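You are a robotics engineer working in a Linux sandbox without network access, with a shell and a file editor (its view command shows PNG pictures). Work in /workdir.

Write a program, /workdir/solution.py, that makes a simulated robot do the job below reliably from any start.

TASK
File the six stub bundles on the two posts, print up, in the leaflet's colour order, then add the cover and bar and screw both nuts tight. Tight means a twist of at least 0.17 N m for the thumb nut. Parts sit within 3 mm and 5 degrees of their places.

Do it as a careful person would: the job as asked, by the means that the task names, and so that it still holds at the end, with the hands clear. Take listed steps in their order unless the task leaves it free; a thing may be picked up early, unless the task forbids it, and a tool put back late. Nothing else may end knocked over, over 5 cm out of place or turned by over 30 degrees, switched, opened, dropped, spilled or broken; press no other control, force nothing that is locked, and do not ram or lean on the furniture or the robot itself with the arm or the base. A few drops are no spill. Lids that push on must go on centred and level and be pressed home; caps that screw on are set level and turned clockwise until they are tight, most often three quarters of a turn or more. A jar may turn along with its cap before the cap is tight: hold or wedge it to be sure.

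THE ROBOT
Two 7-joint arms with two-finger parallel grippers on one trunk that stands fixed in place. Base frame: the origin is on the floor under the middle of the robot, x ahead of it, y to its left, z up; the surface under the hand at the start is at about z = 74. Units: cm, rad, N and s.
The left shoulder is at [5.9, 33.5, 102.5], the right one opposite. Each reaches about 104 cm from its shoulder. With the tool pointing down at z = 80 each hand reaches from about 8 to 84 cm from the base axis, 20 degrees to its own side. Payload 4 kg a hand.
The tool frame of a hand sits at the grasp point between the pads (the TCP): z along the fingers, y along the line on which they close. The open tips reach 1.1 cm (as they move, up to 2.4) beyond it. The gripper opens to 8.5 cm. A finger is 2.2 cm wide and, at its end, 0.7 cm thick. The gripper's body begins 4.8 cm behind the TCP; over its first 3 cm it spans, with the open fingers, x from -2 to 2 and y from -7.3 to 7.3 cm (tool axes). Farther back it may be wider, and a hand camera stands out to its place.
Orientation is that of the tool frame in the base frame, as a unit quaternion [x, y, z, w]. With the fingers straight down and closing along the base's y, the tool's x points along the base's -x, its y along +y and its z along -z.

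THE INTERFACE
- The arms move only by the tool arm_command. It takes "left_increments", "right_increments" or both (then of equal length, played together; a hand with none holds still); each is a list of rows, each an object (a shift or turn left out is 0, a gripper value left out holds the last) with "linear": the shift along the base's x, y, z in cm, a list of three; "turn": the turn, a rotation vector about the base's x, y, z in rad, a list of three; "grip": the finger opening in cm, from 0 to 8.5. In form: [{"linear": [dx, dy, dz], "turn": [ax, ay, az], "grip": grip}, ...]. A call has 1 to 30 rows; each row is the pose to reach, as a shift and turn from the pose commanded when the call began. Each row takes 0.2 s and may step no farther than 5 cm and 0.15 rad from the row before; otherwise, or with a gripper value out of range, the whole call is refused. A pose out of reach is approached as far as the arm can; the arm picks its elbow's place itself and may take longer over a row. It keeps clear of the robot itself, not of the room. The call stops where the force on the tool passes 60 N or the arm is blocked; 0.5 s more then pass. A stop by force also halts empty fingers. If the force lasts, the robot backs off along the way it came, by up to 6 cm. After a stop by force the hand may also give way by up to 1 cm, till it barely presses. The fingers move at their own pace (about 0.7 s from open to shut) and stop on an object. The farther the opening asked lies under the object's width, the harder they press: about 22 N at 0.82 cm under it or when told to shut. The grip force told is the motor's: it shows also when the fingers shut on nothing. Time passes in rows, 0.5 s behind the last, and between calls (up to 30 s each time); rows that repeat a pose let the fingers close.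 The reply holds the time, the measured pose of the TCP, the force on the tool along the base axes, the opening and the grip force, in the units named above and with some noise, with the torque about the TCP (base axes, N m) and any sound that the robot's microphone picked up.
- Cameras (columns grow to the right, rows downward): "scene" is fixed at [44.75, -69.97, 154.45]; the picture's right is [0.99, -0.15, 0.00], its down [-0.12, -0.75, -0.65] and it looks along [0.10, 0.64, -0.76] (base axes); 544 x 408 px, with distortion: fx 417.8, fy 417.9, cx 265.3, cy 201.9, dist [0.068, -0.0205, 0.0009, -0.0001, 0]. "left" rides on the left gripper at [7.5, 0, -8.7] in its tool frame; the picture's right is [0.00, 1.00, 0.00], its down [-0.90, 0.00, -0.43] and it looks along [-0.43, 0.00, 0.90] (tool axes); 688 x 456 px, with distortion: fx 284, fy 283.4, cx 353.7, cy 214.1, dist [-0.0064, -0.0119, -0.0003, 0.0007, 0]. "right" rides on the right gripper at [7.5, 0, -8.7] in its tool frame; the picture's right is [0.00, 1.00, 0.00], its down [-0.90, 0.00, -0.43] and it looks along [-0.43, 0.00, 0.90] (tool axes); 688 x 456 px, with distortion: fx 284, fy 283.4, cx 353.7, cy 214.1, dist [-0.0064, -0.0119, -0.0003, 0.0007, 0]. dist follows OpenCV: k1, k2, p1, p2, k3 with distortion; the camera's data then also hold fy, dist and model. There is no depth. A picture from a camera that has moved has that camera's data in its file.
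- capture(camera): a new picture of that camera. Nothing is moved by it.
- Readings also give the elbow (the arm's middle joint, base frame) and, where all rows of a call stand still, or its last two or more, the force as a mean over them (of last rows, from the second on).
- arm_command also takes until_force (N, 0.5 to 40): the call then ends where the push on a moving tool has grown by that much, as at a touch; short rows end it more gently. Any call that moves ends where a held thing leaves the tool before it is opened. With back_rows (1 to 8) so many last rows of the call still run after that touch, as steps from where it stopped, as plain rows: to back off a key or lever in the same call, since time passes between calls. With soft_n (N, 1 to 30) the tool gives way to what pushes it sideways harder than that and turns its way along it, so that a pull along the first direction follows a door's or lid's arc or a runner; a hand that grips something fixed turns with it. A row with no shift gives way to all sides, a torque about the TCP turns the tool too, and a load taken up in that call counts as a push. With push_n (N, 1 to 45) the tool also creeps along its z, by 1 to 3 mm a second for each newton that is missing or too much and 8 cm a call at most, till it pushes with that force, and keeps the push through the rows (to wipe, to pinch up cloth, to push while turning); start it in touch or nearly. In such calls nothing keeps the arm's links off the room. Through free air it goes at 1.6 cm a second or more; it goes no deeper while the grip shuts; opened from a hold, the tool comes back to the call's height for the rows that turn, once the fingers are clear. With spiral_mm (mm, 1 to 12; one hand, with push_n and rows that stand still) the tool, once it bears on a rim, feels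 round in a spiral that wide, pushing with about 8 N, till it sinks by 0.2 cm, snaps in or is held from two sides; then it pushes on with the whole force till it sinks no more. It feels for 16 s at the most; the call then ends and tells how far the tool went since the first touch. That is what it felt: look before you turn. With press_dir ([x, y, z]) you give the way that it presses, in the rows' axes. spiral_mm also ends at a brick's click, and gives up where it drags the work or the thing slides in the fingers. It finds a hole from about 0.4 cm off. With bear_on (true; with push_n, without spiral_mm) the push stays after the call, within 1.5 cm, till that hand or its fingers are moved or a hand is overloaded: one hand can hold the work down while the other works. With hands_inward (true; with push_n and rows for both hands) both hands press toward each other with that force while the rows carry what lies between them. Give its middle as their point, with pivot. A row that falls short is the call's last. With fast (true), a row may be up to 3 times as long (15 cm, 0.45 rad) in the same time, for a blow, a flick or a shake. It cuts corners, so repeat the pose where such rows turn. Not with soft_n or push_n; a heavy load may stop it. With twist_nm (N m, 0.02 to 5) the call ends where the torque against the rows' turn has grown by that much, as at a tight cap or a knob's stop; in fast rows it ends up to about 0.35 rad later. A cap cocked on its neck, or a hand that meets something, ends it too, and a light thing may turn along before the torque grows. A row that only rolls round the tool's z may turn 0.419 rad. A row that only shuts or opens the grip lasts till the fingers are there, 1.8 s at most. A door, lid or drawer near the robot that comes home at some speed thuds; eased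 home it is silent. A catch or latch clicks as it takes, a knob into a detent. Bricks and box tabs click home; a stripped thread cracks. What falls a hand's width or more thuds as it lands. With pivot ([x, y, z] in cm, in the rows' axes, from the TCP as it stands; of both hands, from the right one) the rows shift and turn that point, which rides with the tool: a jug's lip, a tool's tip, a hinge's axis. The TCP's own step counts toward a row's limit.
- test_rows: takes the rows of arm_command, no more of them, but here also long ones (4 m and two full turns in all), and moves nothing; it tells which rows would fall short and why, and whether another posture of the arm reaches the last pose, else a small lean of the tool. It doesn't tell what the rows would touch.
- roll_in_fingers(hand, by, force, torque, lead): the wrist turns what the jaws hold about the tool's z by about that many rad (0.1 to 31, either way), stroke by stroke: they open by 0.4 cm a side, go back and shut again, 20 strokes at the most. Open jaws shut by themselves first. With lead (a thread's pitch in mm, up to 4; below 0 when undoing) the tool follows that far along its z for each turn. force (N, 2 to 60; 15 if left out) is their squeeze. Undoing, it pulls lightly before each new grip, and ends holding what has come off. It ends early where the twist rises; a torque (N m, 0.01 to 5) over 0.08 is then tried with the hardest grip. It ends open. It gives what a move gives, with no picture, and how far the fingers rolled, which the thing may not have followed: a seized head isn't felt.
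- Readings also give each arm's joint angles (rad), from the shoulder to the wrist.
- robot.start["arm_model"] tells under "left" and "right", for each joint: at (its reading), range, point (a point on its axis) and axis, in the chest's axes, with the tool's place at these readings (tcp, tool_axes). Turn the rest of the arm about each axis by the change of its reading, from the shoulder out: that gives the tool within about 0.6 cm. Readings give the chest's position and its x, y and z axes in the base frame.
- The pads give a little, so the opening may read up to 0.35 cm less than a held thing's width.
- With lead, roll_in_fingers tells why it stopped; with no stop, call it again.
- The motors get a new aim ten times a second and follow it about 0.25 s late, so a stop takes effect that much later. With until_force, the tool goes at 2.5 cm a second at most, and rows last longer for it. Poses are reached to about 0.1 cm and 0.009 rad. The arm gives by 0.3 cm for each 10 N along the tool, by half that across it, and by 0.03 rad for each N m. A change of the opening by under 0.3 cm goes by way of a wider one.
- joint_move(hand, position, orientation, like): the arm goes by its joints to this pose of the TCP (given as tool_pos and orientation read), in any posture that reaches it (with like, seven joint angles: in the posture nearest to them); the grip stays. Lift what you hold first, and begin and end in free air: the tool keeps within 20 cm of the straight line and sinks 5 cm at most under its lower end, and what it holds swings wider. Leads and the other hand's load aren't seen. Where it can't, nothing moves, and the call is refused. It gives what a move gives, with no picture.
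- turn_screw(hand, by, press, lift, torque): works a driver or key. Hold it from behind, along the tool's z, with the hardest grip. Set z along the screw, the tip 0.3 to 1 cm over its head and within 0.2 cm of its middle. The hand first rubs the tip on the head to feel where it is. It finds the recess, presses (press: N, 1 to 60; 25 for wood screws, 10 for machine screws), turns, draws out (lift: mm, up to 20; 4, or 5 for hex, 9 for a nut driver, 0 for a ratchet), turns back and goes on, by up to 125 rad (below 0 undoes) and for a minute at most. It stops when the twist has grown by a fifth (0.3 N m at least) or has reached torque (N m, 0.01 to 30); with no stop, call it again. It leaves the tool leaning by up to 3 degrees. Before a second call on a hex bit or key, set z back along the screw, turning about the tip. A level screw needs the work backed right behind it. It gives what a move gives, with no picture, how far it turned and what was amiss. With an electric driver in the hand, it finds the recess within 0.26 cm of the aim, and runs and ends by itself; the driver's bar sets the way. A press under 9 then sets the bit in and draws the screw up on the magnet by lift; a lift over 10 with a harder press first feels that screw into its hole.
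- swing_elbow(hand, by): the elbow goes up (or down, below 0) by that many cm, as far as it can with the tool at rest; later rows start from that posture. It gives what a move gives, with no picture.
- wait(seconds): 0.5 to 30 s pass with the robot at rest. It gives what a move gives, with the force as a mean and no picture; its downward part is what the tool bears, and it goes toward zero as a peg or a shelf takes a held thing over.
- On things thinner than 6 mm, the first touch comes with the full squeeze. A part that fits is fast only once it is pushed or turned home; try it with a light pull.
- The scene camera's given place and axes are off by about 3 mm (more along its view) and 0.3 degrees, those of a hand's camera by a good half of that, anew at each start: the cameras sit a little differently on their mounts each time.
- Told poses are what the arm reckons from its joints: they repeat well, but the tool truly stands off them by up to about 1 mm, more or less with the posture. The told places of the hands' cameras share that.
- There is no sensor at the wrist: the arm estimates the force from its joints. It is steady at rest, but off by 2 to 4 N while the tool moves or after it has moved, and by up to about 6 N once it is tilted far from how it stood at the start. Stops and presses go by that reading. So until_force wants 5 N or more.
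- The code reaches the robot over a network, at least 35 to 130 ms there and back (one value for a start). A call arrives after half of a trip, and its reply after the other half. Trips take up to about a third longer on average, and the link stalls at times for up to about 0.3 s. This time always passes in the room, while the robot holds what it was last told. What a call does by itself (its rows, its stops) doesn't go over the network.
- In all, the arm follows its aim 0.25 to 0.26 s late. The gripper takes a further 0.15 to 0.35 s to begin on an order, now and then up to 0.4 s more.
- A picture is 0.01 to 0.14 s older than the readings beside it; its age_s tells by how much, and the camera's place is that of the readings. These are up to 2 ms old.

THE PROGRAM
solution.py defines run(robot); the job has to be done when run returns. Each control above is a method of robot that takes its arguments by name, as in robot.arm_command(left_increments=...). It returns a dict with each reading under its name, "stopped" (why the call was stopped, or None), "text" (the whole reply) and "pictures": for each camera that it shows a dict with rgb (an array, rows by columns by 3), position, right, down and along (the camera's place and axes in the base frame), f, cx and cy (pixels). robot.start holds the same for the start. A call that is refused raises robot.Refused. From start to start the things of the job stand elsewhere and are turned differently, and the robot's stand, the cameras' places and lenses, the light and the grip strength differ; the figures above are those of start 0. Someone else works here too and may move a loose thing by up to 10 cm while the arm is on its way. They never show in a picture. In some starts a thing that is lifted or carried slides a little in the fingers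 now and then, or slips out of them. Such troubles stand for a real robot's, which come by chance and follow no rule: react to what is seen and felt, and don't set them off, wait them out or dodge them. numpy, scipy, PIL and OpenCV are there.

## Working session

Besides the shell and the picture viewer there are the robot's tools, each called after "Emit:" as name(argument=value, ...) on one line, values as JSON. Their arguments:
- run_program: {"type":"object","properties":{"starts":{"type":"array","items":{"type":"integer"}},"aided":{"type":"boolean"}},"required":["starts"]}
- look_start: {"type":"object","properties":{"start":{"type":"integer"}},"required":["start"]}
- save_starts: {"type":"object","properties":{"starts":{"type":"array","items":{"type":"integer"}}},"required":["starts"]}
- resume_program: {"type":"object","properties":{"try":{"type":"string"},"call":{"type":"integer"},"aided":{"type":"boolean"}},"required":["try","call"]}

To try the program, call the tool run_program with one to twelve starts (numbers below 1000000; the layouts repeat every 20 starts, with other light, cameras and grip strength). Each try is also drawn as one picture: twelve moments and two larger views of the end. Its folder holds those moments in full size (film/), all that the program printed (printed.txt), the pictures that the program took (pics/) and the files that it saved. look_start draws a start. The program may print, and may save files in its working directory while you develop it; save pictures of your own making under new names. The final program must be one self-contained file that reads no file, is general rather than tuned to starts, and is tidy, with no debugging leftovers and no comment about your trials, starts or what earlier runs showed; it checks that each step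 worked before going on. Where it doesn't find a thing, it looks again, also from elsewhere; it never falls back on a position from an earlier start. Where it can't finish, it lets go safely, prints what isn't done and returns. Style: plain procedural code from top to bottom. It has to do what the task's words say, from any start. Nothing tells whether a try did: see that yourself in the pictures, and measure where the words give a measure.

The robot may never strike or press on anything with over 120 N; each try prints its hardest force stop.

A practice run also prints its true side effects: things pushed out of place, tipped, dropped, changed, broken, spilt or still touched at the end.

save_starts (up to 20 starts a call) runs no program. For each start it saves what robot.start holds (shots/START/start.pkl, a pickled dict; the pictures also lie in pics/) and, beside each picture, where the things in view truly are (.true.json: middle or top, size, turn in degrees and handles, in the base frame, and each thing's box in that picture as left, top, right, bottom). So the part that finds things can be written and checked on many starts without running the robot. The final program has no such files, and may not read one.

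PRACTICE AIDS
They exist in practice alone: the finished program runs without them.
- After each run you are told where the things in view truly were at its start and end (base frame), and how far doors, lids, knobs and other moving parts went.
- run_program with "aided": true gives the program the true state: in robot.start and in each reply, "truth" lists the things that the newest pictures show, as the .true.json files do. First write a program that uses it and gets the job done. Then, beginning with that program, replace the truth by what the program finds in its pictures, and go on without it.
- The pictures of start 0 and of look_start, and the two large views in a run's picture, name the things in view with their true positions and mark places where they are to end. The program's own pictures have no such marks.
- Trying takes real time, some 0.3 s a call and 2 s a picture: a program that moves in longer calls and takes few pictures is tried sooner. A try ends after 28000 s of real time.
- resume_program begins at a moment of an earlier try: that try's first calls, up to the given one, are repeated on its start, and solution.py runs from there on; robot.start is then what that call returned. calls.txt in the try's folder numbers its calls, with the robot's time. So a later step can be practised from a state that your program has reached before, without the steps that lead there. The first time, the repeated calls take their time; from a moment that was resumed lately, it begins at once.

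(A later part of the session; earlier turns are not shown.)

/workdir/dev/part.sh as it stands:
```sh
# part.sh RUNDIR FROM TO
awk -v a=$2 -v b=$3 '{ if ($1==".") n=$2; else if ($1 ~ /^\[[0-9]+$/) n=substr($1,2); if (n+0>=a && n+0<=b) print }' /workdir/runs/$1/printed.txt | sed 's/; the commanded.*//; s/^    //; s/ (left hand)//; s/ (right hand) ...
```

```bash
cd /workdir; sh dev/part.sh 008_start2 163 175; echo; sh dev/part.sh 008_start2 197 207; echo; sh dev/part.sh 008_start2 224 258;  echo; sh dev/part.sh 008_start2 288 322
```

```text
. 163 pick_up r [42.72, 3.33, 75.64] w6.92 g0 F[-2.0, 0.8, 2.6] Tz-0.03 q7=1.33 274.7s stopped in row 11: touch
. 164 pick_up r [42.66, 3.24, 75.97] w6.88 g0 F[-1.9, 1.5, 0.7] Tz-0.08 q7=1.33 275.5s  
. 165 pick_up>set_grip r [42.67, 3.26, 76.0] w5.59 g27 F[-1.6, 2.0, 1.3] Tz-0.12 q7=1.33 276.6s  
[166 277s] fit_load pink held [ 0.01 -0.04  1.04] [ -0.26  -0.   179.96] (42.65 3.20 74.93 y152.2 t0.2) TRUE pink s [42.7, 3.2] top74.9 y152.0 t0
. 167 pick_up r [42.64, 3.22, 79.52] w5.59 g27 F[-2.5, 2.1, 1.1] Tz-0.10 q7=1.36 277.9s  
. 168 look_beside_load>travel r [44.81, -9.78, 86.67] w4.67 g0 F[0.9, 0.2, 1.4] Tz0.03 q7=0.96 280.2s stopped in row 9: the held thing left the tool
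pink: it left the fingers; trying again
. 169 let_go>set_grip r [44.66, -9.52, 86.69] w6.88 g0 F[-0.9, 1.5, 1.7] Tz-0.05 q7=0.96 281.4s  
. 170 look_from_above>travel r [49.54, -31.58, 88.48] w8.47 g0 F[-1.7, 1.6, 1.3] Tz-0.04 q7=0.82 283.6s  
[171 284s] sighting file (51.19 -29.26 75.43 y2.0 t0.0) 0.4s
. 172 look_from_above>travel r [44.04, -12.55, 99.05] w8.47 g0 F[-1.3, 1.0, 0.7] Tz-0.07 q7=0.67 285.8s  
[173 286s] sighting pink (43.40 -0.24 74.94 y140.4 t0.0) 0.2s
[173 286s] grasp pink right [43.4  -0.24 76.09] lean [ 0. -0.  0.] yaw -40 0.1s
. 174 approach>travel r [43.38, -0.16, 82.0] w6.88 g0 F[-1.6, 1.8, -0.2] Tz0.01 q7=1.25 288.6s  
[175 289s] fit_part pink (43.34 -0.30 74.93 y140.4 t0.0) b1.00 moved 0.11 TRUE pink s [43.4, -0.3] top74.9 y140.0 t0
[175 289s] grasp pink right [43.34 -0.3  76.09] lean [ 0. -0.  0.] yaw -40 0.1s

. 197 pick_up r [70.87, -10.04, 75.59] w6.92 g0 F[-2.2, 2.3, 3.2] Tz0.00 q7=-1.64 320.9s stopped in row 11: touch
. 198 pick_up r [70.78, -10.01, 75.97] w6.92 g0 F[-1.2, 1.4, 1.9] Tz-0.10 q7=-1.63 321.7s  
. 199 pick_up>set_grip r [70.77, -10.02, 75.99] w5.59 g26 F[-0.3, 1.9, 2.4] Tz-0.07 q7=-1.63 323.0s  
[200 323s] fit_load purple held [ 0.08 -0.05  1.06] [   0.43    0.02 -179.83] (70.81 -10.09 74.95 y-80.5 t0.6) TRUE purple [70.8, -10.1] top74.9 y-80.0 t0
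. 201 pick_up r [70.7, -10.03, 79.52] w4.71 g0 F[-1.2, 1.4, 0.6] Tz-0.03 q7=-1.64 324.3s  
purple: it left the fingers; trying again
. 202 let_go>set_grip r [70.69, -10.02, 79.45] w6.92 g0 F[-1.3, 1.4, 0.7] Tz-0.01 q7=-1.63 325.6s  
. 203 recover>rise r [70.69, -9.97, 86.76] w6.92 g0 F[-1.3, 0.4, 1.1] Tz-0.09 q7=-1.65 326.8s  
. 204 look_from_above>travel r [51.18, -26.23, 88.49] w8.51 g0 F[-1.1, 3.1, 1.3] Tz0.04 q7=-1.51 328.9s  
[205 329s] sighting file (51.22 -29.28 75.47 y2.0 t0.0) 0.4s
. 206 look_from_above>travel r [69.03, -7.52, 98.98] w8.51 g0 F[-0.5, 1.1, 1.7] Tz-0.19 q7=-1.51 331.9s  
[207 332s] sighting purple (70.55 -10.01 74.92 y-80.6 t0.1) 0.1s
[207 332s] grasp purple right [ 70.55 -10.01  76.09] lean [ 0. -0.  0.] yaw 99 0.1s

[224 354s] lies_at purple True TRUE purple [51.2, -29.4] top80.8 y2.0 t0
[224 354s] =========== add_part cover
[224 354s] grasp cover left [78.53 11.99 76.83] lean [-0.01 -5.57  0.  ] yaw 90 0.2s
. 225 park>travel r [35.96, -49.04, 102.43] w6.95 g0 F[-0.9, 2.8, 1.6] Tz-0.05 q7=-0.07 356.4s  
. 226 approach>travel l [77.9, 11.97, 82.81] w7.11 g0 F[-1.9, 1.0, -0.4] Tz0.08 q7=1.26 360.6s  
[227 361s] fit_part cover (78.87 11.96 75.67 y-89.9 t0.0) b1.00 moved 0.22 TRUE red fi [79.1, 11.9] top75.5 y-90.0 t0
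[227 361s] grasp cover left [78.73 11.91 76.89] lean [-3.43 -5.57  0.  ] yaw 90 0.1s
. 228 pick_up>travel l [78.62, 11.96, 78.22] w7.11 g0 F[0.2, -1.1, -0.5] Tz-0.02 q7=1.28 361.9s  
. 229 pick_up l [78.75, 11.93, 76.86] w7.11 g0 F[0.7, 0.5, 0.3] Tz0.07 q7=1.28 363.5s  
. 230 pick_up>set_grip l [78.87, 11.84, 77.38] w5.21 g0 F[-0.2, 0.4, 0.4] Tz0.06 q7=1.28 365.0s stopped in row 1: the held thing left the tool
cover: the fingers did not close on it; trying again
. 231 recover>rise l [78.92, 11.83, 87.32] w5.21 g0 F[-0.1, 1.3, 0.4] Tz0.00 q7=1.28 366.2s  
. 232 park>travel l [36.02, 49.0, 102.74] w5.21 g0 F[1.2, -0.1, -0.4] Tz0.10 q7=1.29 370.0s  
. 233 look_from_above>travel r [48.23, -29.24, 88.43] w8.51 g0 F[-0.1, 1.3, 1.8] Tz-0.03 q7=-0.12 372.2s  
[234 372s] sighting file (51.25 -29.27 75.50 y2.0 t0.0) 0.4s
. 235 park>travel r [35.95, -49.0, 102.44] w8.51 g0 F[-2.1, 2.2, 1.4] Tz-0.08 q7=-0.08 374.8s  
. 236 look_from_above>travel l [75.69, 15.59, 99.37] w8.47 g0 F[0.7, -0.5, 0.9] Tz0.07 q7=1.30 378.3s  
[237 378s] sighting cover (79.22 11.95 75.52 y-89.6 t0.1) 0.2s
[237 378s] grasp cover left [79.05 11.95 76.73] lean [ 0.05 -7.42  0.  ] yaw 90 0.1s
. 238 approach>travel l [78.33, 11.96, 82.68] w7.07 g0 F[-0.7, 0.3, 0.1] Tz0.06 q7=1.23 380.5s  
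[239 380s] fit_part cover (79.20 11.89 75.66 y-89.6 t0.0) b0.99 moved 0.09 TRUE red fi [79.5, 11.9] top75.5 y-90.0 t0
[239 380s] grasp cover left [79.03 11.89 76.73] lean [ 0.05 -7.42  0.  ] yaw 90 0.2s
. 240 pick_up>travel l [78.88, 11.91, 78.12] w7.11 g0 F[0.5, 1.1, 0.5] Tz0.04 q7=1.23 382.0s  
. 241 pick_up l [79.02, 11.83, 76.74] w7.07 g0 F[0.5, 0.9, -0.2] Tz0.08 q7=1.23 383.5s  
. 242 pick_up>set_grip l [79.16, 11.79, 77.16] w5.24 g2 F[-0.8, -1.4, 3.9] Tz0.06 q7=1.23 384.9s  
cover: the fingers did not close on it; trying again
. 243 recover>rise l [79.07, 11.84, 86.98] w5.21 g0 F[-0.8, 0.7, -0.4] Tz0.15 q7=1.24 386.0s  
. 244 park>travel l [36.0, 49.02, 102.54] w5.21 g0 F[1.4, -0.5, 0.4] Tz0.14 q7=1.24 389.8s  
. 245 look_from_above>travel r [48.33, -29.26, 88.46] w8.51 g0 F[-1.5, 1.3, 1.5] Tz-0.05 q7=-0.13 392.1s  
[246 392s] sighting file (51.23 -29.25 75.46 y2.1 t0.0) 0.3s
. 247 park>travel r [36.0, -49.06, 102.5] w8.51 g0 F[-1.1, 2.0, 1.1] Tz-0.03 q7=-0.10 394.7s  
. 248 look_from_above>travel l [75.69, 15.67, 99.13] w8.47 g0 F[-0.9, -0.3, -0.8] Tz0.16 q7=1.25 398.1s  
[249 398s] sighting cover (79.58 11.91 75.60 y-89.4 t0.0) 0.3s
[249 398s] grasp cover left [79.41 11.9  76.73] lean [ 0.08 -7.42  0.  ] yaw 91 0.2s
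. 250 approach>travel l [78.66, 11.95, 82.65] w7.07 g0 F[-0.5, 0.4, -0.4] Tz0.01 q7=1.23 400.4s  
[251 400s] fit_part cover (79.58 11.88 75.68 y-89.4 t0.0) b0.98 moved 0.10 TRUE red fi [79.8, 11.8] top75.5 y-89.0 t0
[251 400s] grasp cover left [79.42 11.87 76.73] lean [ 0.08 -7.42  0.  ] yaw 91 0.1s
. 252 pick_up>travel l [79.28, 11.92, 78.02] w7.07 g0 F[0.0, 1.1, -0.8] Tz0.13 q7=1.23 401.9s  
. 253 pick_up l [79.42, 11.92, 76.74] w7.07 g0 F[-0.7, 1.1, 0.6] Tz0.11 q7=1.24 403.4s  
. 254 pick_up>set_grip l [79.54, 11.85, 77.17] w5.24 g1 F[-0.6, 1.4, 3.2] Tz0.07 q7=1.23 404.8s  
cover: the fingers did not close on it; trying again
. 255 recover>rise l [79.48, 11.84, 87.07] w5.21 g0 F[0.3, 0.9, 0.3] Tz0.07 q7=1.23 406.1s  
. 256 park>travel l [35.97, 49.0, 102.49] w5.21 g0 F[1.6, -0.1, 0.9] Tz0.05 q7=1.25 410.1s  
. 257 look_from_above>travel r [48.26, -29.14, 88.46] w8.51 g0 F[-1.2, 0.5, 1.0] Tz-0.02 q7=-0.15 412.2s  
[258 412s] sighting file (51.19 -29.29 75.48 y2.2 t0.0) 0.5s

[288 464s] fit_part cover (64.18 -11.75 74.38 y-90.4 t0.2) b1.00 moved 0.27 TRUE red fi [64.2, -11.7] top74.3 y-90.0 t0
[288 464s] grasp cover right [ 64.18 -11.75  76.02] lean [ 0. -0.  0.] yaw 90 0.0s
. 289 pick_up>travel r [64.19, -11.76, 77.37] w7.11 g0 F[-1.0, 2.0, 0.3] Tz0.00 q7=-1.79 465.0s  
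. 290 pick_up r [64.2, -11.75, 75.57] w7.14 g1 F[-0.7, 2.0, 2.7] Tz-0.05 q7=-1.80 467.6s stopped in row 9: touch
. 291 pick_up r [64.21, -11.77, 75.92] w7.11 g0 F[-0.7, 1.7, 1.2] Tz-0.19 q7=-1.78 468.3s  
. 292 pick_up>set_grip r [64.18, -11.77, 75.94] w5.81 g19 F[-1.8, 1.8, 1.2] Tz-0.08 q7=-1.79 470.1s  
[293 470s] fit_load cover held [ 0.07 -0.04  1.59] [  -0.06    0.09 -179.68] (64.19 -11.82 74.40 y-90.4 t0.4) TRUE red fi [64.2, -11.8] top74.3 y-90.0 t0
. 294 pick_up r [64.18, -11.78, 79.41] w5.81 g19 F[-1.2, 2.6, 1.3] Tz-0.06 q7=-1.79 471.4s  
. 295 look_beside_load>travel r [49.57, -40.29, 86.74] w5.81 g19 F[-1.1, 0.6, 1.4] Tz-0.06 q7=0.09 475.0s  
[296 475s] fit_load cover held [ 0.07 -0.04  1.58] [   0.23    0.29 -179.71] (49.64 -40.25 85.18 y2.0 t0.6) TRUE red fi [49.6, -40.3] top85.1 y2.0 t0
[296 475s] fit_file (51.26 -29.26 75.48 y1.6 t0.0) b0.79 moved 0.03 TRUE two-po [51.3, -29.3] top82.8 y2.0 t0
. 297 find_posts r [51.21, -29.33, 86.19] w5.81 g20 F[-0.8, -0.1, 0.7] Tz-0.13 q7=-0.16 476.6s  
. 298 find_posts>centre_on r [51.18, -29.25, 85.09] w5.81 g19 F[-1.2, 0.4, 1.0] Tz-0.17 q7=-0.18 477.6s  
. 299 find_posts r [51.2, -29.28, 84.08] w5.81 g19 F[-0.6, 0.1, 1.8] Tz-0.20 q7=-0.19 479.7s  
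. 300 slide_down r [51.23, -29.32, 82.72] w5.81 g20 F[-1.7, 0.5, 6.5] Tz-0.06 q7=-0.18 481.3s  
. 301 let_go>set_grip r [51.21, -29.32, 82.73] w7.11 g0 F[-1.2, 1.1, 1.5] Tz0.01 q7=-0.19 483.1s  
. 302 rise r [51.14, -29.28, 86.56] w7.11 g0 F[-1.3, 1.8, 0.2] Tz-0.08 q7=-0.17 484.8s  
[303 485s] lies_at cover True TRUE red fi [51.2, -29.3] top81.1 y2.0 t0
[303 485s] =========== add_part bar
[303 485s] grasp bar left [85.28 11.99 77.44] lean [  0.   -18.34   0.  ] yaw 90 0.1s
. 304 park>travel r [36.08, -48.95, 102.47] w7.11 g0 F[-1.8, 1.8, 0.4] Tz-0.13 q7=-0.16 488.0s  
. 305 approach>travel l [83.45, 11.97, 83.14] w6.04 g0 F[-0.9, 0.5, -1.3] Tz0.05 q7=1.22 492.0s  
[306 492s] fit_part bar (85.98 11.96 75.83 y90.5 t0.0) b0.99 moved 0.08 TRUE clamp  [86.2, 11.9] top75.7 y-90.0 t0
[306 492s] grasp bar left [85.3  11.95 77.4 ] lean [  0.19 -20.     0.  ] yaw 91 0.1s
. 307 pick_up>travel l [84.83, 11.92, 78.8] w2.93 g0 F[-0.3, 0.1, 0.0] Tz-0.02 q7=1.20 493.4s  
. 308 pick_up l [85.31, 11.92, 77.35] w2.93 g0 F[-1.0, 0.1, -0.6] Tz0.06 q7=1.20 495.0s  
. 309 pick_up>set_grip l [85.32, 11.9, 77.48] w1.67 g28 F[-0.6, 0.1, 0.0] Tz-0.11 q7=1.20 496.1s  
[310 496s] fit_load bar held [0.22 0.04 1.8 ] [-20.12   0.01  -0.16] (85.85 11.93 75.87 y90.5 t0.2) TRUE clamp  [86.1, 11.9] top75.7 y-89.0 t0
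. 311 pick_up l [85.31, 11.86, 80.94] w1.67 g28 F[-0.5, 0.9, -1.8] Tz-0.08 q7=1.21 497.6s  
. 312 put_down>travel l [66.03, -7.89, 79.85] w0.68 g0 F[-1.0, -1.9, -0.2] Tz0.09 q7=0.93 499.9s stopped in row 8: the held thing left the tool
bar: it left the fingers; trying again
. 313 let_go>set_grip l [66.27, -7.65, 79.91] w2.89 g0 F[0.0, 0.8, 0.1] Tz0.08 q7=0.93 501.1s  
. 314 recover>rise l [66.46, -7.38, 86.67] w2.89 g0 F[0.2, -0.1, 0.5] Tz-0.02 q7=0.94 503.1s  
. 315 park>travel l [36.2, 49.06, 102.58] w2.89 g0 F[0.2, 0.6, -0.3] Tz0.07 q7=0.97 507.9s  
. 316 look_from_above>travel r [48.25, -28.95, 88.49] w8.51 g0 F[-0.5, 1.7, 1.7] Tz-0.13 q7=-0.27 510.2s  
[317 510s] sighting file (51.22 -29.24 75.49 y2.3 t0.0) 0.4s
. 318 look_from_above>travel r [63.08, -8.54, 98.49] w8.51 g0 F[-1.3, 2.0, 2.0] Tz-0.09 q7=-0.35 513.0s  
[319 513s] sighting bar (67.94 -5.73 74.39 y99.9 t0.0) 4.5s
[319 513s] grasp bar right [67.94 -5.73 76.5 ] lean [ 0. -0.  0.] yaw -80 0.0s
. 320 approach>travel r [67.96, -5.69, 82.58] w6.00 g0 F[-1.6, 1.3, 1.2] Tz-0.15 q7=1.16 520.8s  
[321 521s] fit_part bar (67.96 -5.77 74.61 y99.8 t0.0) b0.87 moved 0.05 TRUE clamp  [68.1, -5.9] top74.5 y-80.0 t0
[321 521s] grasp bar right [67.96 -5.77 76.5 ] lean [ 0. -0.  0.] yaw -80 0.0s
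. 322 pick_up>travel r [67.99, -5.8, 78.0] w2.93 g0 F[-1.6, 2.2, 1.9] Tz-0.03 q7=1.14 522.1s  
```

```bash
cd /workdir; ls; ls dev runs; wc -l dev/s*.py dev/z_dbg.py; cat dev/s0_head.py dev/s1_*.py
```

```text
dev
pics
runs
shots
solution.py
start0
tmp
dev:
ba0.py
base.py
build.py
dbg.py
e1.py
e2.py
e3.py
ed.py
geo.py
mont.py
off.py
old_base.py
part.sh
s0_head.py
s1_vision.py
s2_motion.py
s3_plan.py
s4_look.py
s5_job.py
show.sh
t1.py
t2.py
t3.py
t4.py
t4.sh
t5.py
t6.py
t7.py
t8.py
v1
x1.py
z_dbg.py

runs:
002_start1
003_start0
004_start0
005_start0
006_start16
007_start16
008_start14
008_start2
008_start9
  153 dev/s0_head.py
  331 dev/s1_vision.py
  202 dev/s2_motion.py
  149 dev/s3_plan.py
  191 dev/s4_look.py
  285 dev/s5_job.py
  131 dev/z_dbg.py
 1442 total
"""File six stub bundles on a two-post file, add the cover and the bar, and screw both nuts tight.

Lengths are in cm. A pose is a 4 x 4 matrix in the base frame. The frame of a part lies in the middle
of its top face, with x along the part and y toward its holes.
"""
import itertools

import cv2
import numpy as np
from scipy.optimize import least_squares
from scipy.spatial.transform import Rotation

# The parts: length, width, thickness, and the middles of their holes.
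SIZE = {"bundle": (15.0, 5.6, 0.9), "cover": (15.4, 5.8, 0.3), "bar": (11.0, 1.6, 0.5),
        "nut": (2.45, 2.45, 1.4), "file": (18.0, 8.5, 1.4), "leaflet": (42.0, 30.0, 0.4)}
POSTS = [(-3.5, 1.6), (3.5, 1.6)]
HOLES = {"bundle": POSTS, "cover": POSTS, "bar": [(-3.5, 0.0), (3.5, 0.0)], "nut": [(0.0, 0.0)], "file": []}
POST_HEIGHT, POST_RADIUS = 7.4, 0.25
REST_HEIGHT = 1.2
LEAFLET_CELL, LEAFLET_SLOPE = (10.2, 8.8), np.radians(60)
THREAD_START, THREAD_PITCH_MM, TIGHTENING_NM = 6.6, 0.8, 0.34

# Hue and its tolerance in degrees, and least saturation, with the table taken as grey.
BUNDLES = ["blue", "green", "orange", "pink", "purple", "yellow"]
COLOUR = {"blue": (211, 22, 0.27), "green": (127, 35, 0.16), "orange": (27, 12, 0.38), "pink": (330, 24, 0.1),
          "purple": (270, 22, 0.18), "yellow": (54, 12, 0.38), "cover": (2, 14, 0.33), "nut": (47, 19, 0.25)}

# The robot.
UP = np.array([0.0, 0.0, 1.0])
DOWN = np.diag([-1.0, 1.0, -1.0])
SIDE = {"left": 1.0, "right": -1.0}
OTHER = {"left": "right", "right": "left"}
UPPER_ARM, FOREARM, WRIST_TO_TOOL = 42.08, 31.44, 30.95
WRIST_REACH = (27.0, 72.8)
ROUGH_TABLE_HEIGHT = 74.0


class Trouble(Exception):
    """A step did not work."""


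# ---------------------------------------------------------------- geometry

def turn(vector):
    return Rotation.from_rotvec(np.array(vector, float)).as_matrix()


def turn_of(matrix):
    return Rotation.from_matrix(matrix[:3, :3]).as_rotvec()


def frame(position=(0, 0, 0), rotation=None):
    pose = np.eye(4)
    pose[:3, 3] = position
    if rotation is not None:
        pose[:3, :3] = rotation
    return pose


def flat(x=0.0, y=0.0, z=0.0, yaw=0.0):
    return frame((x, y, z), turn(UP * yaw))


def raised(pose, height):
    return frame(UP * height) @ pose


def inverse(pose):
    return np.linalg.inv(pose)


def apply(pose, points):
    """Points moved by one pose, or by each of a stack of poses."""
    moved = np.asarray(points, float) @ np.swapaxes(pose[..., :3, :3], -1, -2)
    return moved + (pose[:, None, :3, 3] if pose.ndim == 3 else pose[:3, 3])


def nudged(pose, changes):
    """The pose after a shift and turn along its own axes, or after each of several."""
    changes = np.asarray(changes, float)
    steps = np.zeros(changes.shape[:-1] + (4, 4))
    steps[..., :3, :3], steps[..., :3, 3], steps[..., 3, 3] = turn(changes[..., 3:]), changes[..., :3], 1
    return pose @ steps


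def length(vectors):
    return np.linalg.norm(vectors, axis=-1)


def unit(vectors):
    return vectors / np.maximum(length(vectors), 1e-9)[..., None]


def wrap(angle):
    return (angle + np.pi) % (2 * np.pi) - np.pi


def yaw_of(pose):
    return np.arctan2(pose[1, 0], pose[0, 0])


def tilt_of(pose):
    return np.arccos(np.clip(pose[2, 2], -1, 1))


def apart(first, second):
    """The distance and the angle between two poses."""
    return length(first[:3, 3] - second[:3, 3]), length(turn_of(inverse(first) @ second))


def halfway(first, second):
    step = inverse(first) @ second
    return nudged(first, np.r_[step[:3, 3], turn_of(step)] / 2)


def span(half, step):
    """Values from -half to half, about a step apart, with 0 among them."""
    count = int(round(half / step))
    return np.arange(-count, count + 1) * half / max(count, 1)


def lattice(*axes):
    return np.stack(np.meshgrid(*axes, indexing="ij"), -1).reshape(-1, len(axes)).astype(float)


def box(pose, size):
    """A box, as its middle and half sizes, whose top face lies at the pose."""
    return pose @ flat(z=-size[2] / 2), np.array(size) / 2


def box_distance(solid, points):
    beyond = np.abs(apply(inverse(solid[0]), points)) - solid[1]
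    return length(np.maximum(beyond, 0)) + np.minimum(beyond.max(-1), 0)


def box_hides(solid, eye, points):
    """Whether the box lies between the eye and each of the points."""
    eye, points = apply(inverse(solid[0]), eye), apply(inverse(solid[0]), points)
    way = points - eye + 1e-9
    first, second = (-solid[1] - eye) / way, (solid[1] - eye) / way
    enters, leaves = np.minimum(first, second).max(-1), np.maximum(first, second).min(-1)
    return (enters < leaves) & (enters < 1) & (leaves > 0)


def kind_of(name):
    return "bundle" if name in BUNDLES else name.split()[-1]


def tip_reach(opening):
    """How far the finger tips stand beyond the tool point at this opening."""
    return np.interp(opening, [0, 1.6, 3.25, 4.5, 5.65, 7.05, 8.5], [2.39, 2.39, 2.3, 2.15, 1.94, 1.59, 1.09])


# ---------------------------------------------------------------- pictures

def camera_pose(view):
    return nudged(view["told"], view["correction"][:6])


def project(view, points):
    """The pixels at which points of the base frame show."""
    lens, (zoom, shift_u, shift_v) = view["lens"], view["correction"][6:]
    local = apply(inverse(camera_pose(view)), points)
    depth = np.maximum(local[..., 2], 0.05)
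    x, y = local[..., 0] / depth, local[..., 1] / depth
    k1, k2, p1, p2, k3 = lens["dist"]
    r2 = np.minimum(x * x + y * y, 2.6)
    gain = 1 + r2 * (k1 + r2 * (k2 + r2 * k3)) + 2 * (p2 * x + p1 * y)
    return np.stack([lens["f"] * (1 + zoom) * (x * gain + p2 * r2) + lens["cx"] + shift_u,
                     lens["fy"] * (1 + zoom) * (y * gain + p1 * r2) + lens["cy"] + shift_v], -1)


def sample(image, pixels):
    columns = np.clip(pixels[..., 0] + 0.5, 0, image.shape[1] - 1).astype(int)
    rows = np.clip(pixels[..., 1] + 0.5, 0, image.shape[0] - 1).astype(int)
    return image[rows, columns]


def gripper_mask(view, opening):
    """The pixels that the hand's own gripper covers, and the rim of the picture."""
    mask = np.ones(view["rgb"].shape[:2], np.uint8)
    mask[3:-3, 3:-3] = 0
    pad, tip = opening / 2, tip_reach(opening)
    hulls = [[(1.1, pad, tip), (1.1, pad + 0.8, tip), (1.1, pad, tip - 3.9), (0.8, pad + 1.9, tip - 3.9)],
             [(1.95, pad - 0.1, tip - 4.5), (1.95, pad + 1.2, tip - 4.5), (1.35, pad + 2.9, tip - 4.6),
              (1.95, pad / 3 + 0.6, -6.2), (1.35, 7.0, -7.0)],
             [(2.0, 0, -5.45), (2.0, 1.5, -5.45), (2.0, 0, -8.0), (2.0, 4.5, -8.0)]]
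    for hull, side in itertools.product(hulls, (-1, 1)):
        corners = [(front * x, side * y, z) for x, y, z in hull for front in (-1, 1)]
        pixels = project(view, apply(view["tool"], corners))
        cv2.fillConvexPoly(mask, cv2.convexHull(pixels.round().astype(np.int32)), 1)
    return cv2.dilate(mask, np.ones((5, 5), np.uint8)) > 0


def edge_directions(image):
    """Cosine and sine of twice the edge's direction at each pixel; near 0 where there is no edge."""
    gx, gy = cv2.Sobel(image, -1, 1, 0) / 8, cv2.Sobel(image, -1, 0, 1) / 8
    xx, yy, xy = (gx * gx).mean(2), (gy * gy).mean(2), (gx * gy).mean(2)
    return np.dstack([yy - xx, -2 * xy]) / (xx + yy + 6.0)[..., None]


def make_view(job, hand, picture):
    """A picture with its camera, its edge directions and its colours."""
    rgb = picture["rgb"].astype(np.float32)
    told = told_camera_pose(picture)
    view = {"rgb": cv2.GaussianBlur(rgb, (0, 0), 0.7), "lens": picture, "told": told,
            "correction": job["correction"][hand], "tool": told @ inverse(job["mount"][hand]), "solids": []}
    view["masked"] = gripper_mask(view, job["now"][hand + "_width"])

    smooth = cv2.GaussianBlur(rgb, (0, 0), 1.3)
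    view["edges"] = edge_directions(smooth)

    pixels = project(view, lattice(np.arange(25, 90, 0.5), span(55, 0.5), [job["table"]]))
    table = sample(smooth, pixels[~sample(view["masked"], pixels)]) + 1
    if len(table) < 100:
        table = smooth[::8, ::8].reshape(-1, 3) + 1
    tints = unit(table)
    grey = np.median(table[length(tints - np.median(tints, 0)).argsort()[:len(table) // 2]], 0)
    view["hsv"] = cv2.cvtColor((view["rgb"] + 1) / grey, cv2.COLOR_RGB2HSV)
    return view


def told_camera_pose(picture):
    axes = np.array([picture["right"], picture["down"], picture["along"]]).T
    return frame(picture["position"], Rotation.from_matrix(axes).as_matrix())


def look(job, hand):
    return make_view(job, hand, job["robot"].capture(camera=hand)["pictures"][hand])


def visible(view, points):
    seen = ~sample(view["masked"], project(view, points))
    for solid in view["solids"]:
        seen &= ~box_hides(solid, camera_pose(view)[:3, 3], points)
    return seen


def likeness(view, name):
    """How well each pixel suits the surface of the part, from 0 to 1."""
    hue, saturation, value = cv2.split(view["hsv"])
    if name == "file":
        return np.clip((0.95 - value) / 0.5, 0, 1) * (saturation < 0.3)
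    if name == "bar":
        return (saturation < 0.27).astype(np.float32)
    middle, tolerance, least = COLOUR[name.split()[-1]]
    return ((np.abs((hue - middle + 180) % 360 - 180) < tolerance) & (saturation > least)).astype(np.float32)


# ---------------------------------------------------------------- fitting outlines to pictures

def circle(middle, radius, count):
    """An outline is a list of rows: a point, and the counter-clockwise direction of the edge there."""
    angles = np.arange(count) * 2 * np.pi / count
    cos, sin, zero = np.cos(angles), np.sin(angles), np.zeros(count)
    return np.stack([middle[0] + radius * cos, middle[1] + radius * sin, zero, -sin, cos, zero], 1)


def rim(kind, grown=0.0):
    """The outline of a part's top face."""
    a, b = SIZE[kind][0] / 2 + grown, SIZE[kind][1] / 2 + grown
    if kind == "nut":
        return circle((0, 0), a, 36)
    z = -0.1 if kind == "file" else 0.0
    sides = [(x, s * b, z, -s, 0, 0) for s in (-1, 1) for x in np.linspace(0.4 - a, a - 0.4, 22)]
    ends = [(s * a, y, z, 0, s, 0) for s in (-1, 1) for y in np.linspace(0.3 - b, b - 0.3, 12)]
    return np.array(sides + ends, float)


def outline(kind):
    radius = 0.275 if kind == "nut" else 0.325
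    return np.vstack([rim(kind)] + [circle(hole, radius, 12) for hole in HOLES[kind]])


def in_picture(view, model, pose):
    """The pixels of an outline and its directions there."""
    pixels = project(view, apply(pose, model[:, :3]))
    return pixels, unit(project(view, apply(pose, model[:, :3] + 0.01 * model[:, 3:])) - pixels)


def best_match(view, model, poses):
    """The one among the poses at which the outline runs best along the picture's edges."""
    pixels, along = in_picture(view, model[::2], poses)
    edges = sample(view["edges"], pixels)
    match = edges[..., 0] * (along[..., 0] ** 2 - along[..., 1] ** 2) + edges[..., 1] * 2 * along.prod(-1)
    return poses[np.where(sample(view["masked"], pixels), 0.4, match).mean(1).argmax()]


def find_edges(view, model, pose, reach):
    """For each point of an outline: the edge's pixel within reach, its normal, and a weight."""
    pixels, along = in_picture(view, model, pose)
    across = along[:, ::-1] * [1, -1]
    steps = np.arange(-reach - 1.0, reach + 1.01, 0.25)
    profile = 0
    for aside in (-1.2, 0.0, 1.2):
        where = ((pixels + aside * along)[:, None] + steps[:, None] * across[:, None]).astype(np.float32)
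        profile = profile + cv2.remap(view["rgb"], where[..., 0], where[..., 1], cv2.INTER_CUBIC) / 3
    slope = np.sqrt(((profile[:, 4:] - profile[:, :-4]) ** 2).mean(2))
    peaks = np.where((slope[:, 1:-1] >= slope[:, :-2]) & (slope[:, 1:-1] >= slope[:, 2:]), slope[:, 1:-1], 0)
    rows, best = np.arange(len(model)), (peaks * np.exp(-0.5 * (steps[3:-3] / reach) ** 2)).argmax(1)
    before, top, after = (slope[rows, best + i] for i in range(3))
    offset = steps[3:-3][best] + 0.125 * np.clip((after - before) / np.maximum(2 * top - before - after, 1e-6), -1, 1)
    weight = np.clip((peaks[rows, best] - 2.0) / 5.0, 0, 1) * visible(view, apply(pose, model[:, :3]))
    return pixels + offset[:, None] * across, across, weight


def edge_errors(view, model, pose, edges):
    return ((project(view, apply(pose, model[:, :3])) - edges[0]) * edges[1]).sum(-1)


def trust(view, model, pose):
    """Weights that are low where a side face shows beside the edge and may be taken for it."""
    toward_eye = unit(apply(inverse(pose), camera_pose(view)[:3, 3]) - model[:, :3])
    return np.where((np.cross(model[:, 3:], UP) * toward_eye).sum(1) > 0.02, 0.3, 1.0)


def refine(view, model, start, doubt, expected=None):
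    """The pose that fits the edges, and the share of the outline that bears it out.

    doubt tells how far each of the six coordinates may be from the expected pose.
    """
    expected = start if expected is None else expected
    offset = inverse(expected) @ start
    change, stiffness = np.r_[offset[:3, 3], turn_of(offset)], np.diag(1 / np.square(doubt))
    for reach in (4.0, 2.5, 1.5):
        edges = find_edges(view, model, nudged(expected, change), reach)
        for _ in range(4):
            errors = edge_errors(view, model, nudged(expected, change + np.eye(7, 6, -1) * 1e-4), edges)
            slopes, errors = (errors[1:] - errors[0]) / 1e-4, errors[0]
            weight = edges[2] * trust(view, model, start) / (1 + (errors / (0.3 * reach)) ** 2)
            change = change - np.linalg.solve((slopes * weight) @ slopes.T + stiffness,
                                              (slopes * weight) @ errors + stiffness @ change)
    pose = nudged(expected, change)
    seen = max(visible(view, apply(pose, model[:, :3])).sum(), 0.45 * len(model))
    return pose, ((np.abs(errors) < 1.0) & (edges[2] > 0.15)).sum() / seen


def mean_over(view, image, pose, points):
    """The mean of an image over the visible ones of a part's points; 0 if none is visible."""
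    points = apply(pose, points[:, :3])
    values = sample(image, project(view, points))[visible(view, points)]
    return float(values.mean()) if len(values) else 0.0


def marks(view, kind, pose):
    """How clearly the cover's white label, or another part's dark holes, show where they belong."""
    if kind == "cover":
        label = lattice(span(3.4, 0.4), [-1.9, -0.4], [0])
        return 0.3 * mean_over(view, view["hsv"][..., 1] < 0.3, pose, label)
    value = view["hsv"][..., 2]
    inside = mean_over(view, value, pose, np.vstack([circle(hole, 0.13, 8) for hole in HOLES[kind]]))
    around = mean_over(view, value, pose, np.vstack([circle(hole, 0.58, 12) for hole in HOLES[kind]]))
    return (around - inside) / max(around, 0.01)


def colour_match(view, name, pose):
    kind, like = kind_of(name), likeness(view, name)
    inside = mean_over(view, like, pose, rim(kind, -0.35))
    return inside if kind == "bar" else inside - 0.5 * mean_over(view, like, pose, rim(kind, 1.3))


def fit_part(view, name, guess, heights=(0.0,), room=1.0):
    """The pose of a part that lies near the guess, and the belief in it from 0 to 1."""
    kind, model = kind_of(name), outline(kind_of(name))
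    step = np.clip(length(camera_pose(view)[:3, 3] - guess[:3, 3]) / 90, 0.15, 0.3)
    yaws = [0] if kind == "nut" else span(0.12, step / 7)
    changes = lattice(span(room, step), span(room, step), [0], [0], [0], yaws)
    eye = camera_pose(view)[:3, 3]
    sight = (guess[:3, 3] - eye) / (guess[2, 3] - eye[2])
    pose = best_match(view, rim(kind), np.vstack([nudged(frame(sight * h) @ guess, changes) for h in heights]))
    doubt = [1.0, 1.0, 0.25, 0.005, 0.005, 0.2]
    if kind in ("bundle", "cover"):
        pose = refine(view, rim(kind), pose, doubt)[0]
        pose = max(pose, pose @ flat(yaw=np.pi), key=lambda way: marks(view, kind, way))
    pose, support = refine(view, model, pose, doubt)
    marked = np.clip(marks(view, kind, pose) / 0.2, 0, 1)
    return pose, support * marked * np.clip(colour_match(view, name, pose) / 0.7, 0, 1)


def likely_places(view, name, height, count):
    """Rough poses at which the part's top face may lie at this height, by its colour and outline."""
    kind, cell = kind_of(name), 0.25 if kind_of(name) in ("bar", "nut") else 0.5
    eye = camera_pose(view)[:3, 3]
    xs, ys = np.arange(15, 102, cell), eye[1] + span(1.2 * (eye[2] - height), cell)
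    points = lattice(xs, ys, [height]).reshape(len(xs), len(ys), 3).swapaxes(0, 1)
    pixels, seen = project(view, points), visible(view, points)
    colour = cv2.GaussianBlur(sample(likeness(view, name), pixels) * seen, (0, 0), 0.8)
    if colour.sum() * cell ** 2 < 0.3 * SIZE[kind][0] * SIZE[kind][1]:
        return []
    edges = edge_directions(cv2.GaussianBlur(sample(view["rgb"], pixels), (0, 0), 0.8) * 0.12 / cell)
    edges = edges * seen[..., None]
    model, half = rim(kind), int((np.hypot(*SIZE[kind][:2]) / 2 + 2) / cell)
    yaws = [0.0] if kind == "nut" else np.arange(0, np.pi, cell / 3.5)
    responses = np.zeros((len(yaws),) + colour.shape, np.float32)
    for response, yaw in zip(responses, yaws):
        twice = 2 * (np.arctan2(model[:, 4], model[:, 3]) + yaw)
        probes = [(colour, rim(kind, -0.5), 1.0), (colour, rim(kind, 1.0), 0.0 if kind == "bar" else -1.0),
                  (edges[..., 0], model, np.cos(twice)), (edges[..., 1], model, np.sin(twice))]
        for image, where, weight in probes[:2] if kind in ("bundle", "cover") else probes:
            template = np.zeros((2 * half + 1, 2 * half + 1), np.float32)
            cells = (apply(flat(yaw=yaw), where[:, :3]) / cell).round().astype(int) + half
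            np.add.at(template, (cells[:, 1], cells[:, 0]), weight / len(where))
            response += cv2.filter2D(image, -1, template, borderType=cv2.BORDER_CONSTANT)
    best, places = responses.max(0), []
    while len(places) < count and best.max() > 0.3:
        at = np.unravel_index(best.argmax(), best.shape)
        places.append(flat(*points[at], yaws[responses[:, at[0], at[1]].argmax()]))
        best[length(points - points[at]) < 2.0] = 0
    return places


def stack_height(stack):
    return sum(SIZE[kind_of(name)][2] for name in stack if kind_of(name) != "nut")


def plates_of(stack):
    return [name for name in stack if kind_of(name) in ("bundle", "cover")]


def file_outline(view, pose, stack):
    """The edges of the base and the flanks of the posts that this camera sees past the stack."""
    eye = apply(inverse(pose), camera_pose(view)[:3, 3])
    base, pile = rim("file"), stack_height(plates_of(stack))
    model = [base, base[trust(view, base, pose) < 1] - [0, 0, SIZE["file"][2] - 0.2, 0, 0, 0]]
    for x, y in POSTS:
        aside = POST_RADIUS * unit(np.cross(UP, [x, y, 0] - eye))
        heights = np.linspace(POST_HEIGHT - 0.35, stack_height(stack) + 0.3, 8)
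        model.append([np.r_[[x, y, z] + side * aside, UP] for side in (-1, 1) for z in heights])
    model = np.vstack(model)
    return model[~box_hides(box(flat(z=pile), (15.6, 6.0, pile)), eye, model[:, :3])]


def fit_file(view, guess, stack, room):
    """The pose of the file near the guess, and the belief in it from 0 to 1.

    The stack has play on the posts, so its top is left out of the last, fine fit.
    """
    top = [rim(kind_of(name)) + [0, 0, stack_height(plates_of(stack)), 0, 0, 0] for name in plates_of(stack)[-1:]]
    model = np.vstack([file_outline(view, guess, stack)] + top)
    step = np.clip(length(camera_pose(view)[:3, 3] - guess[:3, 3]) / 140, 0.12, 0.3)
    changes = lattice(span(room, step), span(room, step), [0], [0], [0], span(room / 9, step / 8))
    pose, support = max((refine(view, model, start, [1.0, 1.0, 0.05, 0.001, 0.001, 0.2])
                         for start in (guess, best_match(view, model, nudged(guess, changes)))), key=lambda fit: fit[1])
    return refine(view, file_outline(view, pose, stack), pose, [0.1, 0.1, 0.03, 0.001, 0.001, 0.015])[0], support


def post_support(view, pose):
    """The share of the bare posts' flanks that show as edges."""
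    model = file_outline(view, pose, [])
    model = model[model[:, 5] == 1]
    edges = find_edges(view, model, pose, 1.5)
    return float(np.mean(edges[2] * (np.abs(edge_errors(view, model, pose, edges)) < 1.5)))


def read_leaflet(view, table):
    """The leaflet's pose and the colours of its steps 2 to 7; None if it can't be read."""
    darkest = view["rgb"].min(2) + 1
    paper = cv2.morphologyEx(darkest, cv2.MORPH_CLOSE, np.ones((61, 61), np.uint8))
    ink = cv2.GaussianBlur(np.minimum(1 - darkest / paper, 0.5) * ~view["masked"], (0, 0), 2.5)
    across, up = LEAFLET_CELL
    cells = np.array([((column - 1.5) * across, (1 - row) * up - 1.2, 0) for row in range(3) for column in range(4)])
    drawn = (cells[:, None] + [(-2, 0.8, 0), (2, -0.4, 0), (0, -1.5, 0)]).reshape(-1, 3)
    blank = (cells[:, None] + [(0.5, 3.4, 0), (-3.5, -3.6, 0), (4.3, 1.4, 0)]).reshape(-1, 3)
    best, pose = -1.0, None
    for yaw in span(0.6, 0.05) - np.pi / 2:
        sloped = flat(yaw=yaw) @ frame(rotation=turn([LEAFLET_SLOPE, 0, 0])) @ flat(y=SIZE["leaflet"][1] / 2)
        feet = lattice(np.arange(65, 110, 0.7), span(55, 0.7), [table])
        inked, bare = (sample(ink, project(view, feet[:, None] + apply(sloped, spots))) for spots in (drawn, blank))
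        score = inked.mean(1) - bare.mean(1)
        if score.max() > best:
            best, pose = score.max(), frame(feet[score.argmax()]) @ sloped
    changes = lattice(span(1.2, 0.3), span(1.2, 0.3), span(1.2, 0.6), [0], span(0.06, 0.03), span(0.04, 0.02))
    pose = best_match(view, rim("leaflet"), nudged(pose, changes))
    pose = refine(view, rim("leaflet"), pose, [0.5, 0.5, 0.5, 0.03, 0.03, 0.03])[0]

    white = np.median(sample(view["rgb"], project(view, apply(pose, blank))), 0)
    page = dict(view, hsv=cv2.cvtColor((view["rgb"] + 1) / white, cv2.COLOR_RGB2HSV))
    slab = lattice(span(2.0, 0.4), span(0.4, 0.2), [0])
    slabs = [cell + apply(flat(y=0.25 + 0.18 * step, yaw=-0.3), slab) for step, cell in enumerate(cells[1:7])]
    shares = np.array([[mean_over(page, likeness(page, name), pose, points) for name in BUNDLES] for points in slabs])
    order = [BUNDLES[i] for i in shares.argmax(1)]
    return (pose, order) if sorted(order) == BUNDLES and shares.max(1).min() > 0.3 else None
```

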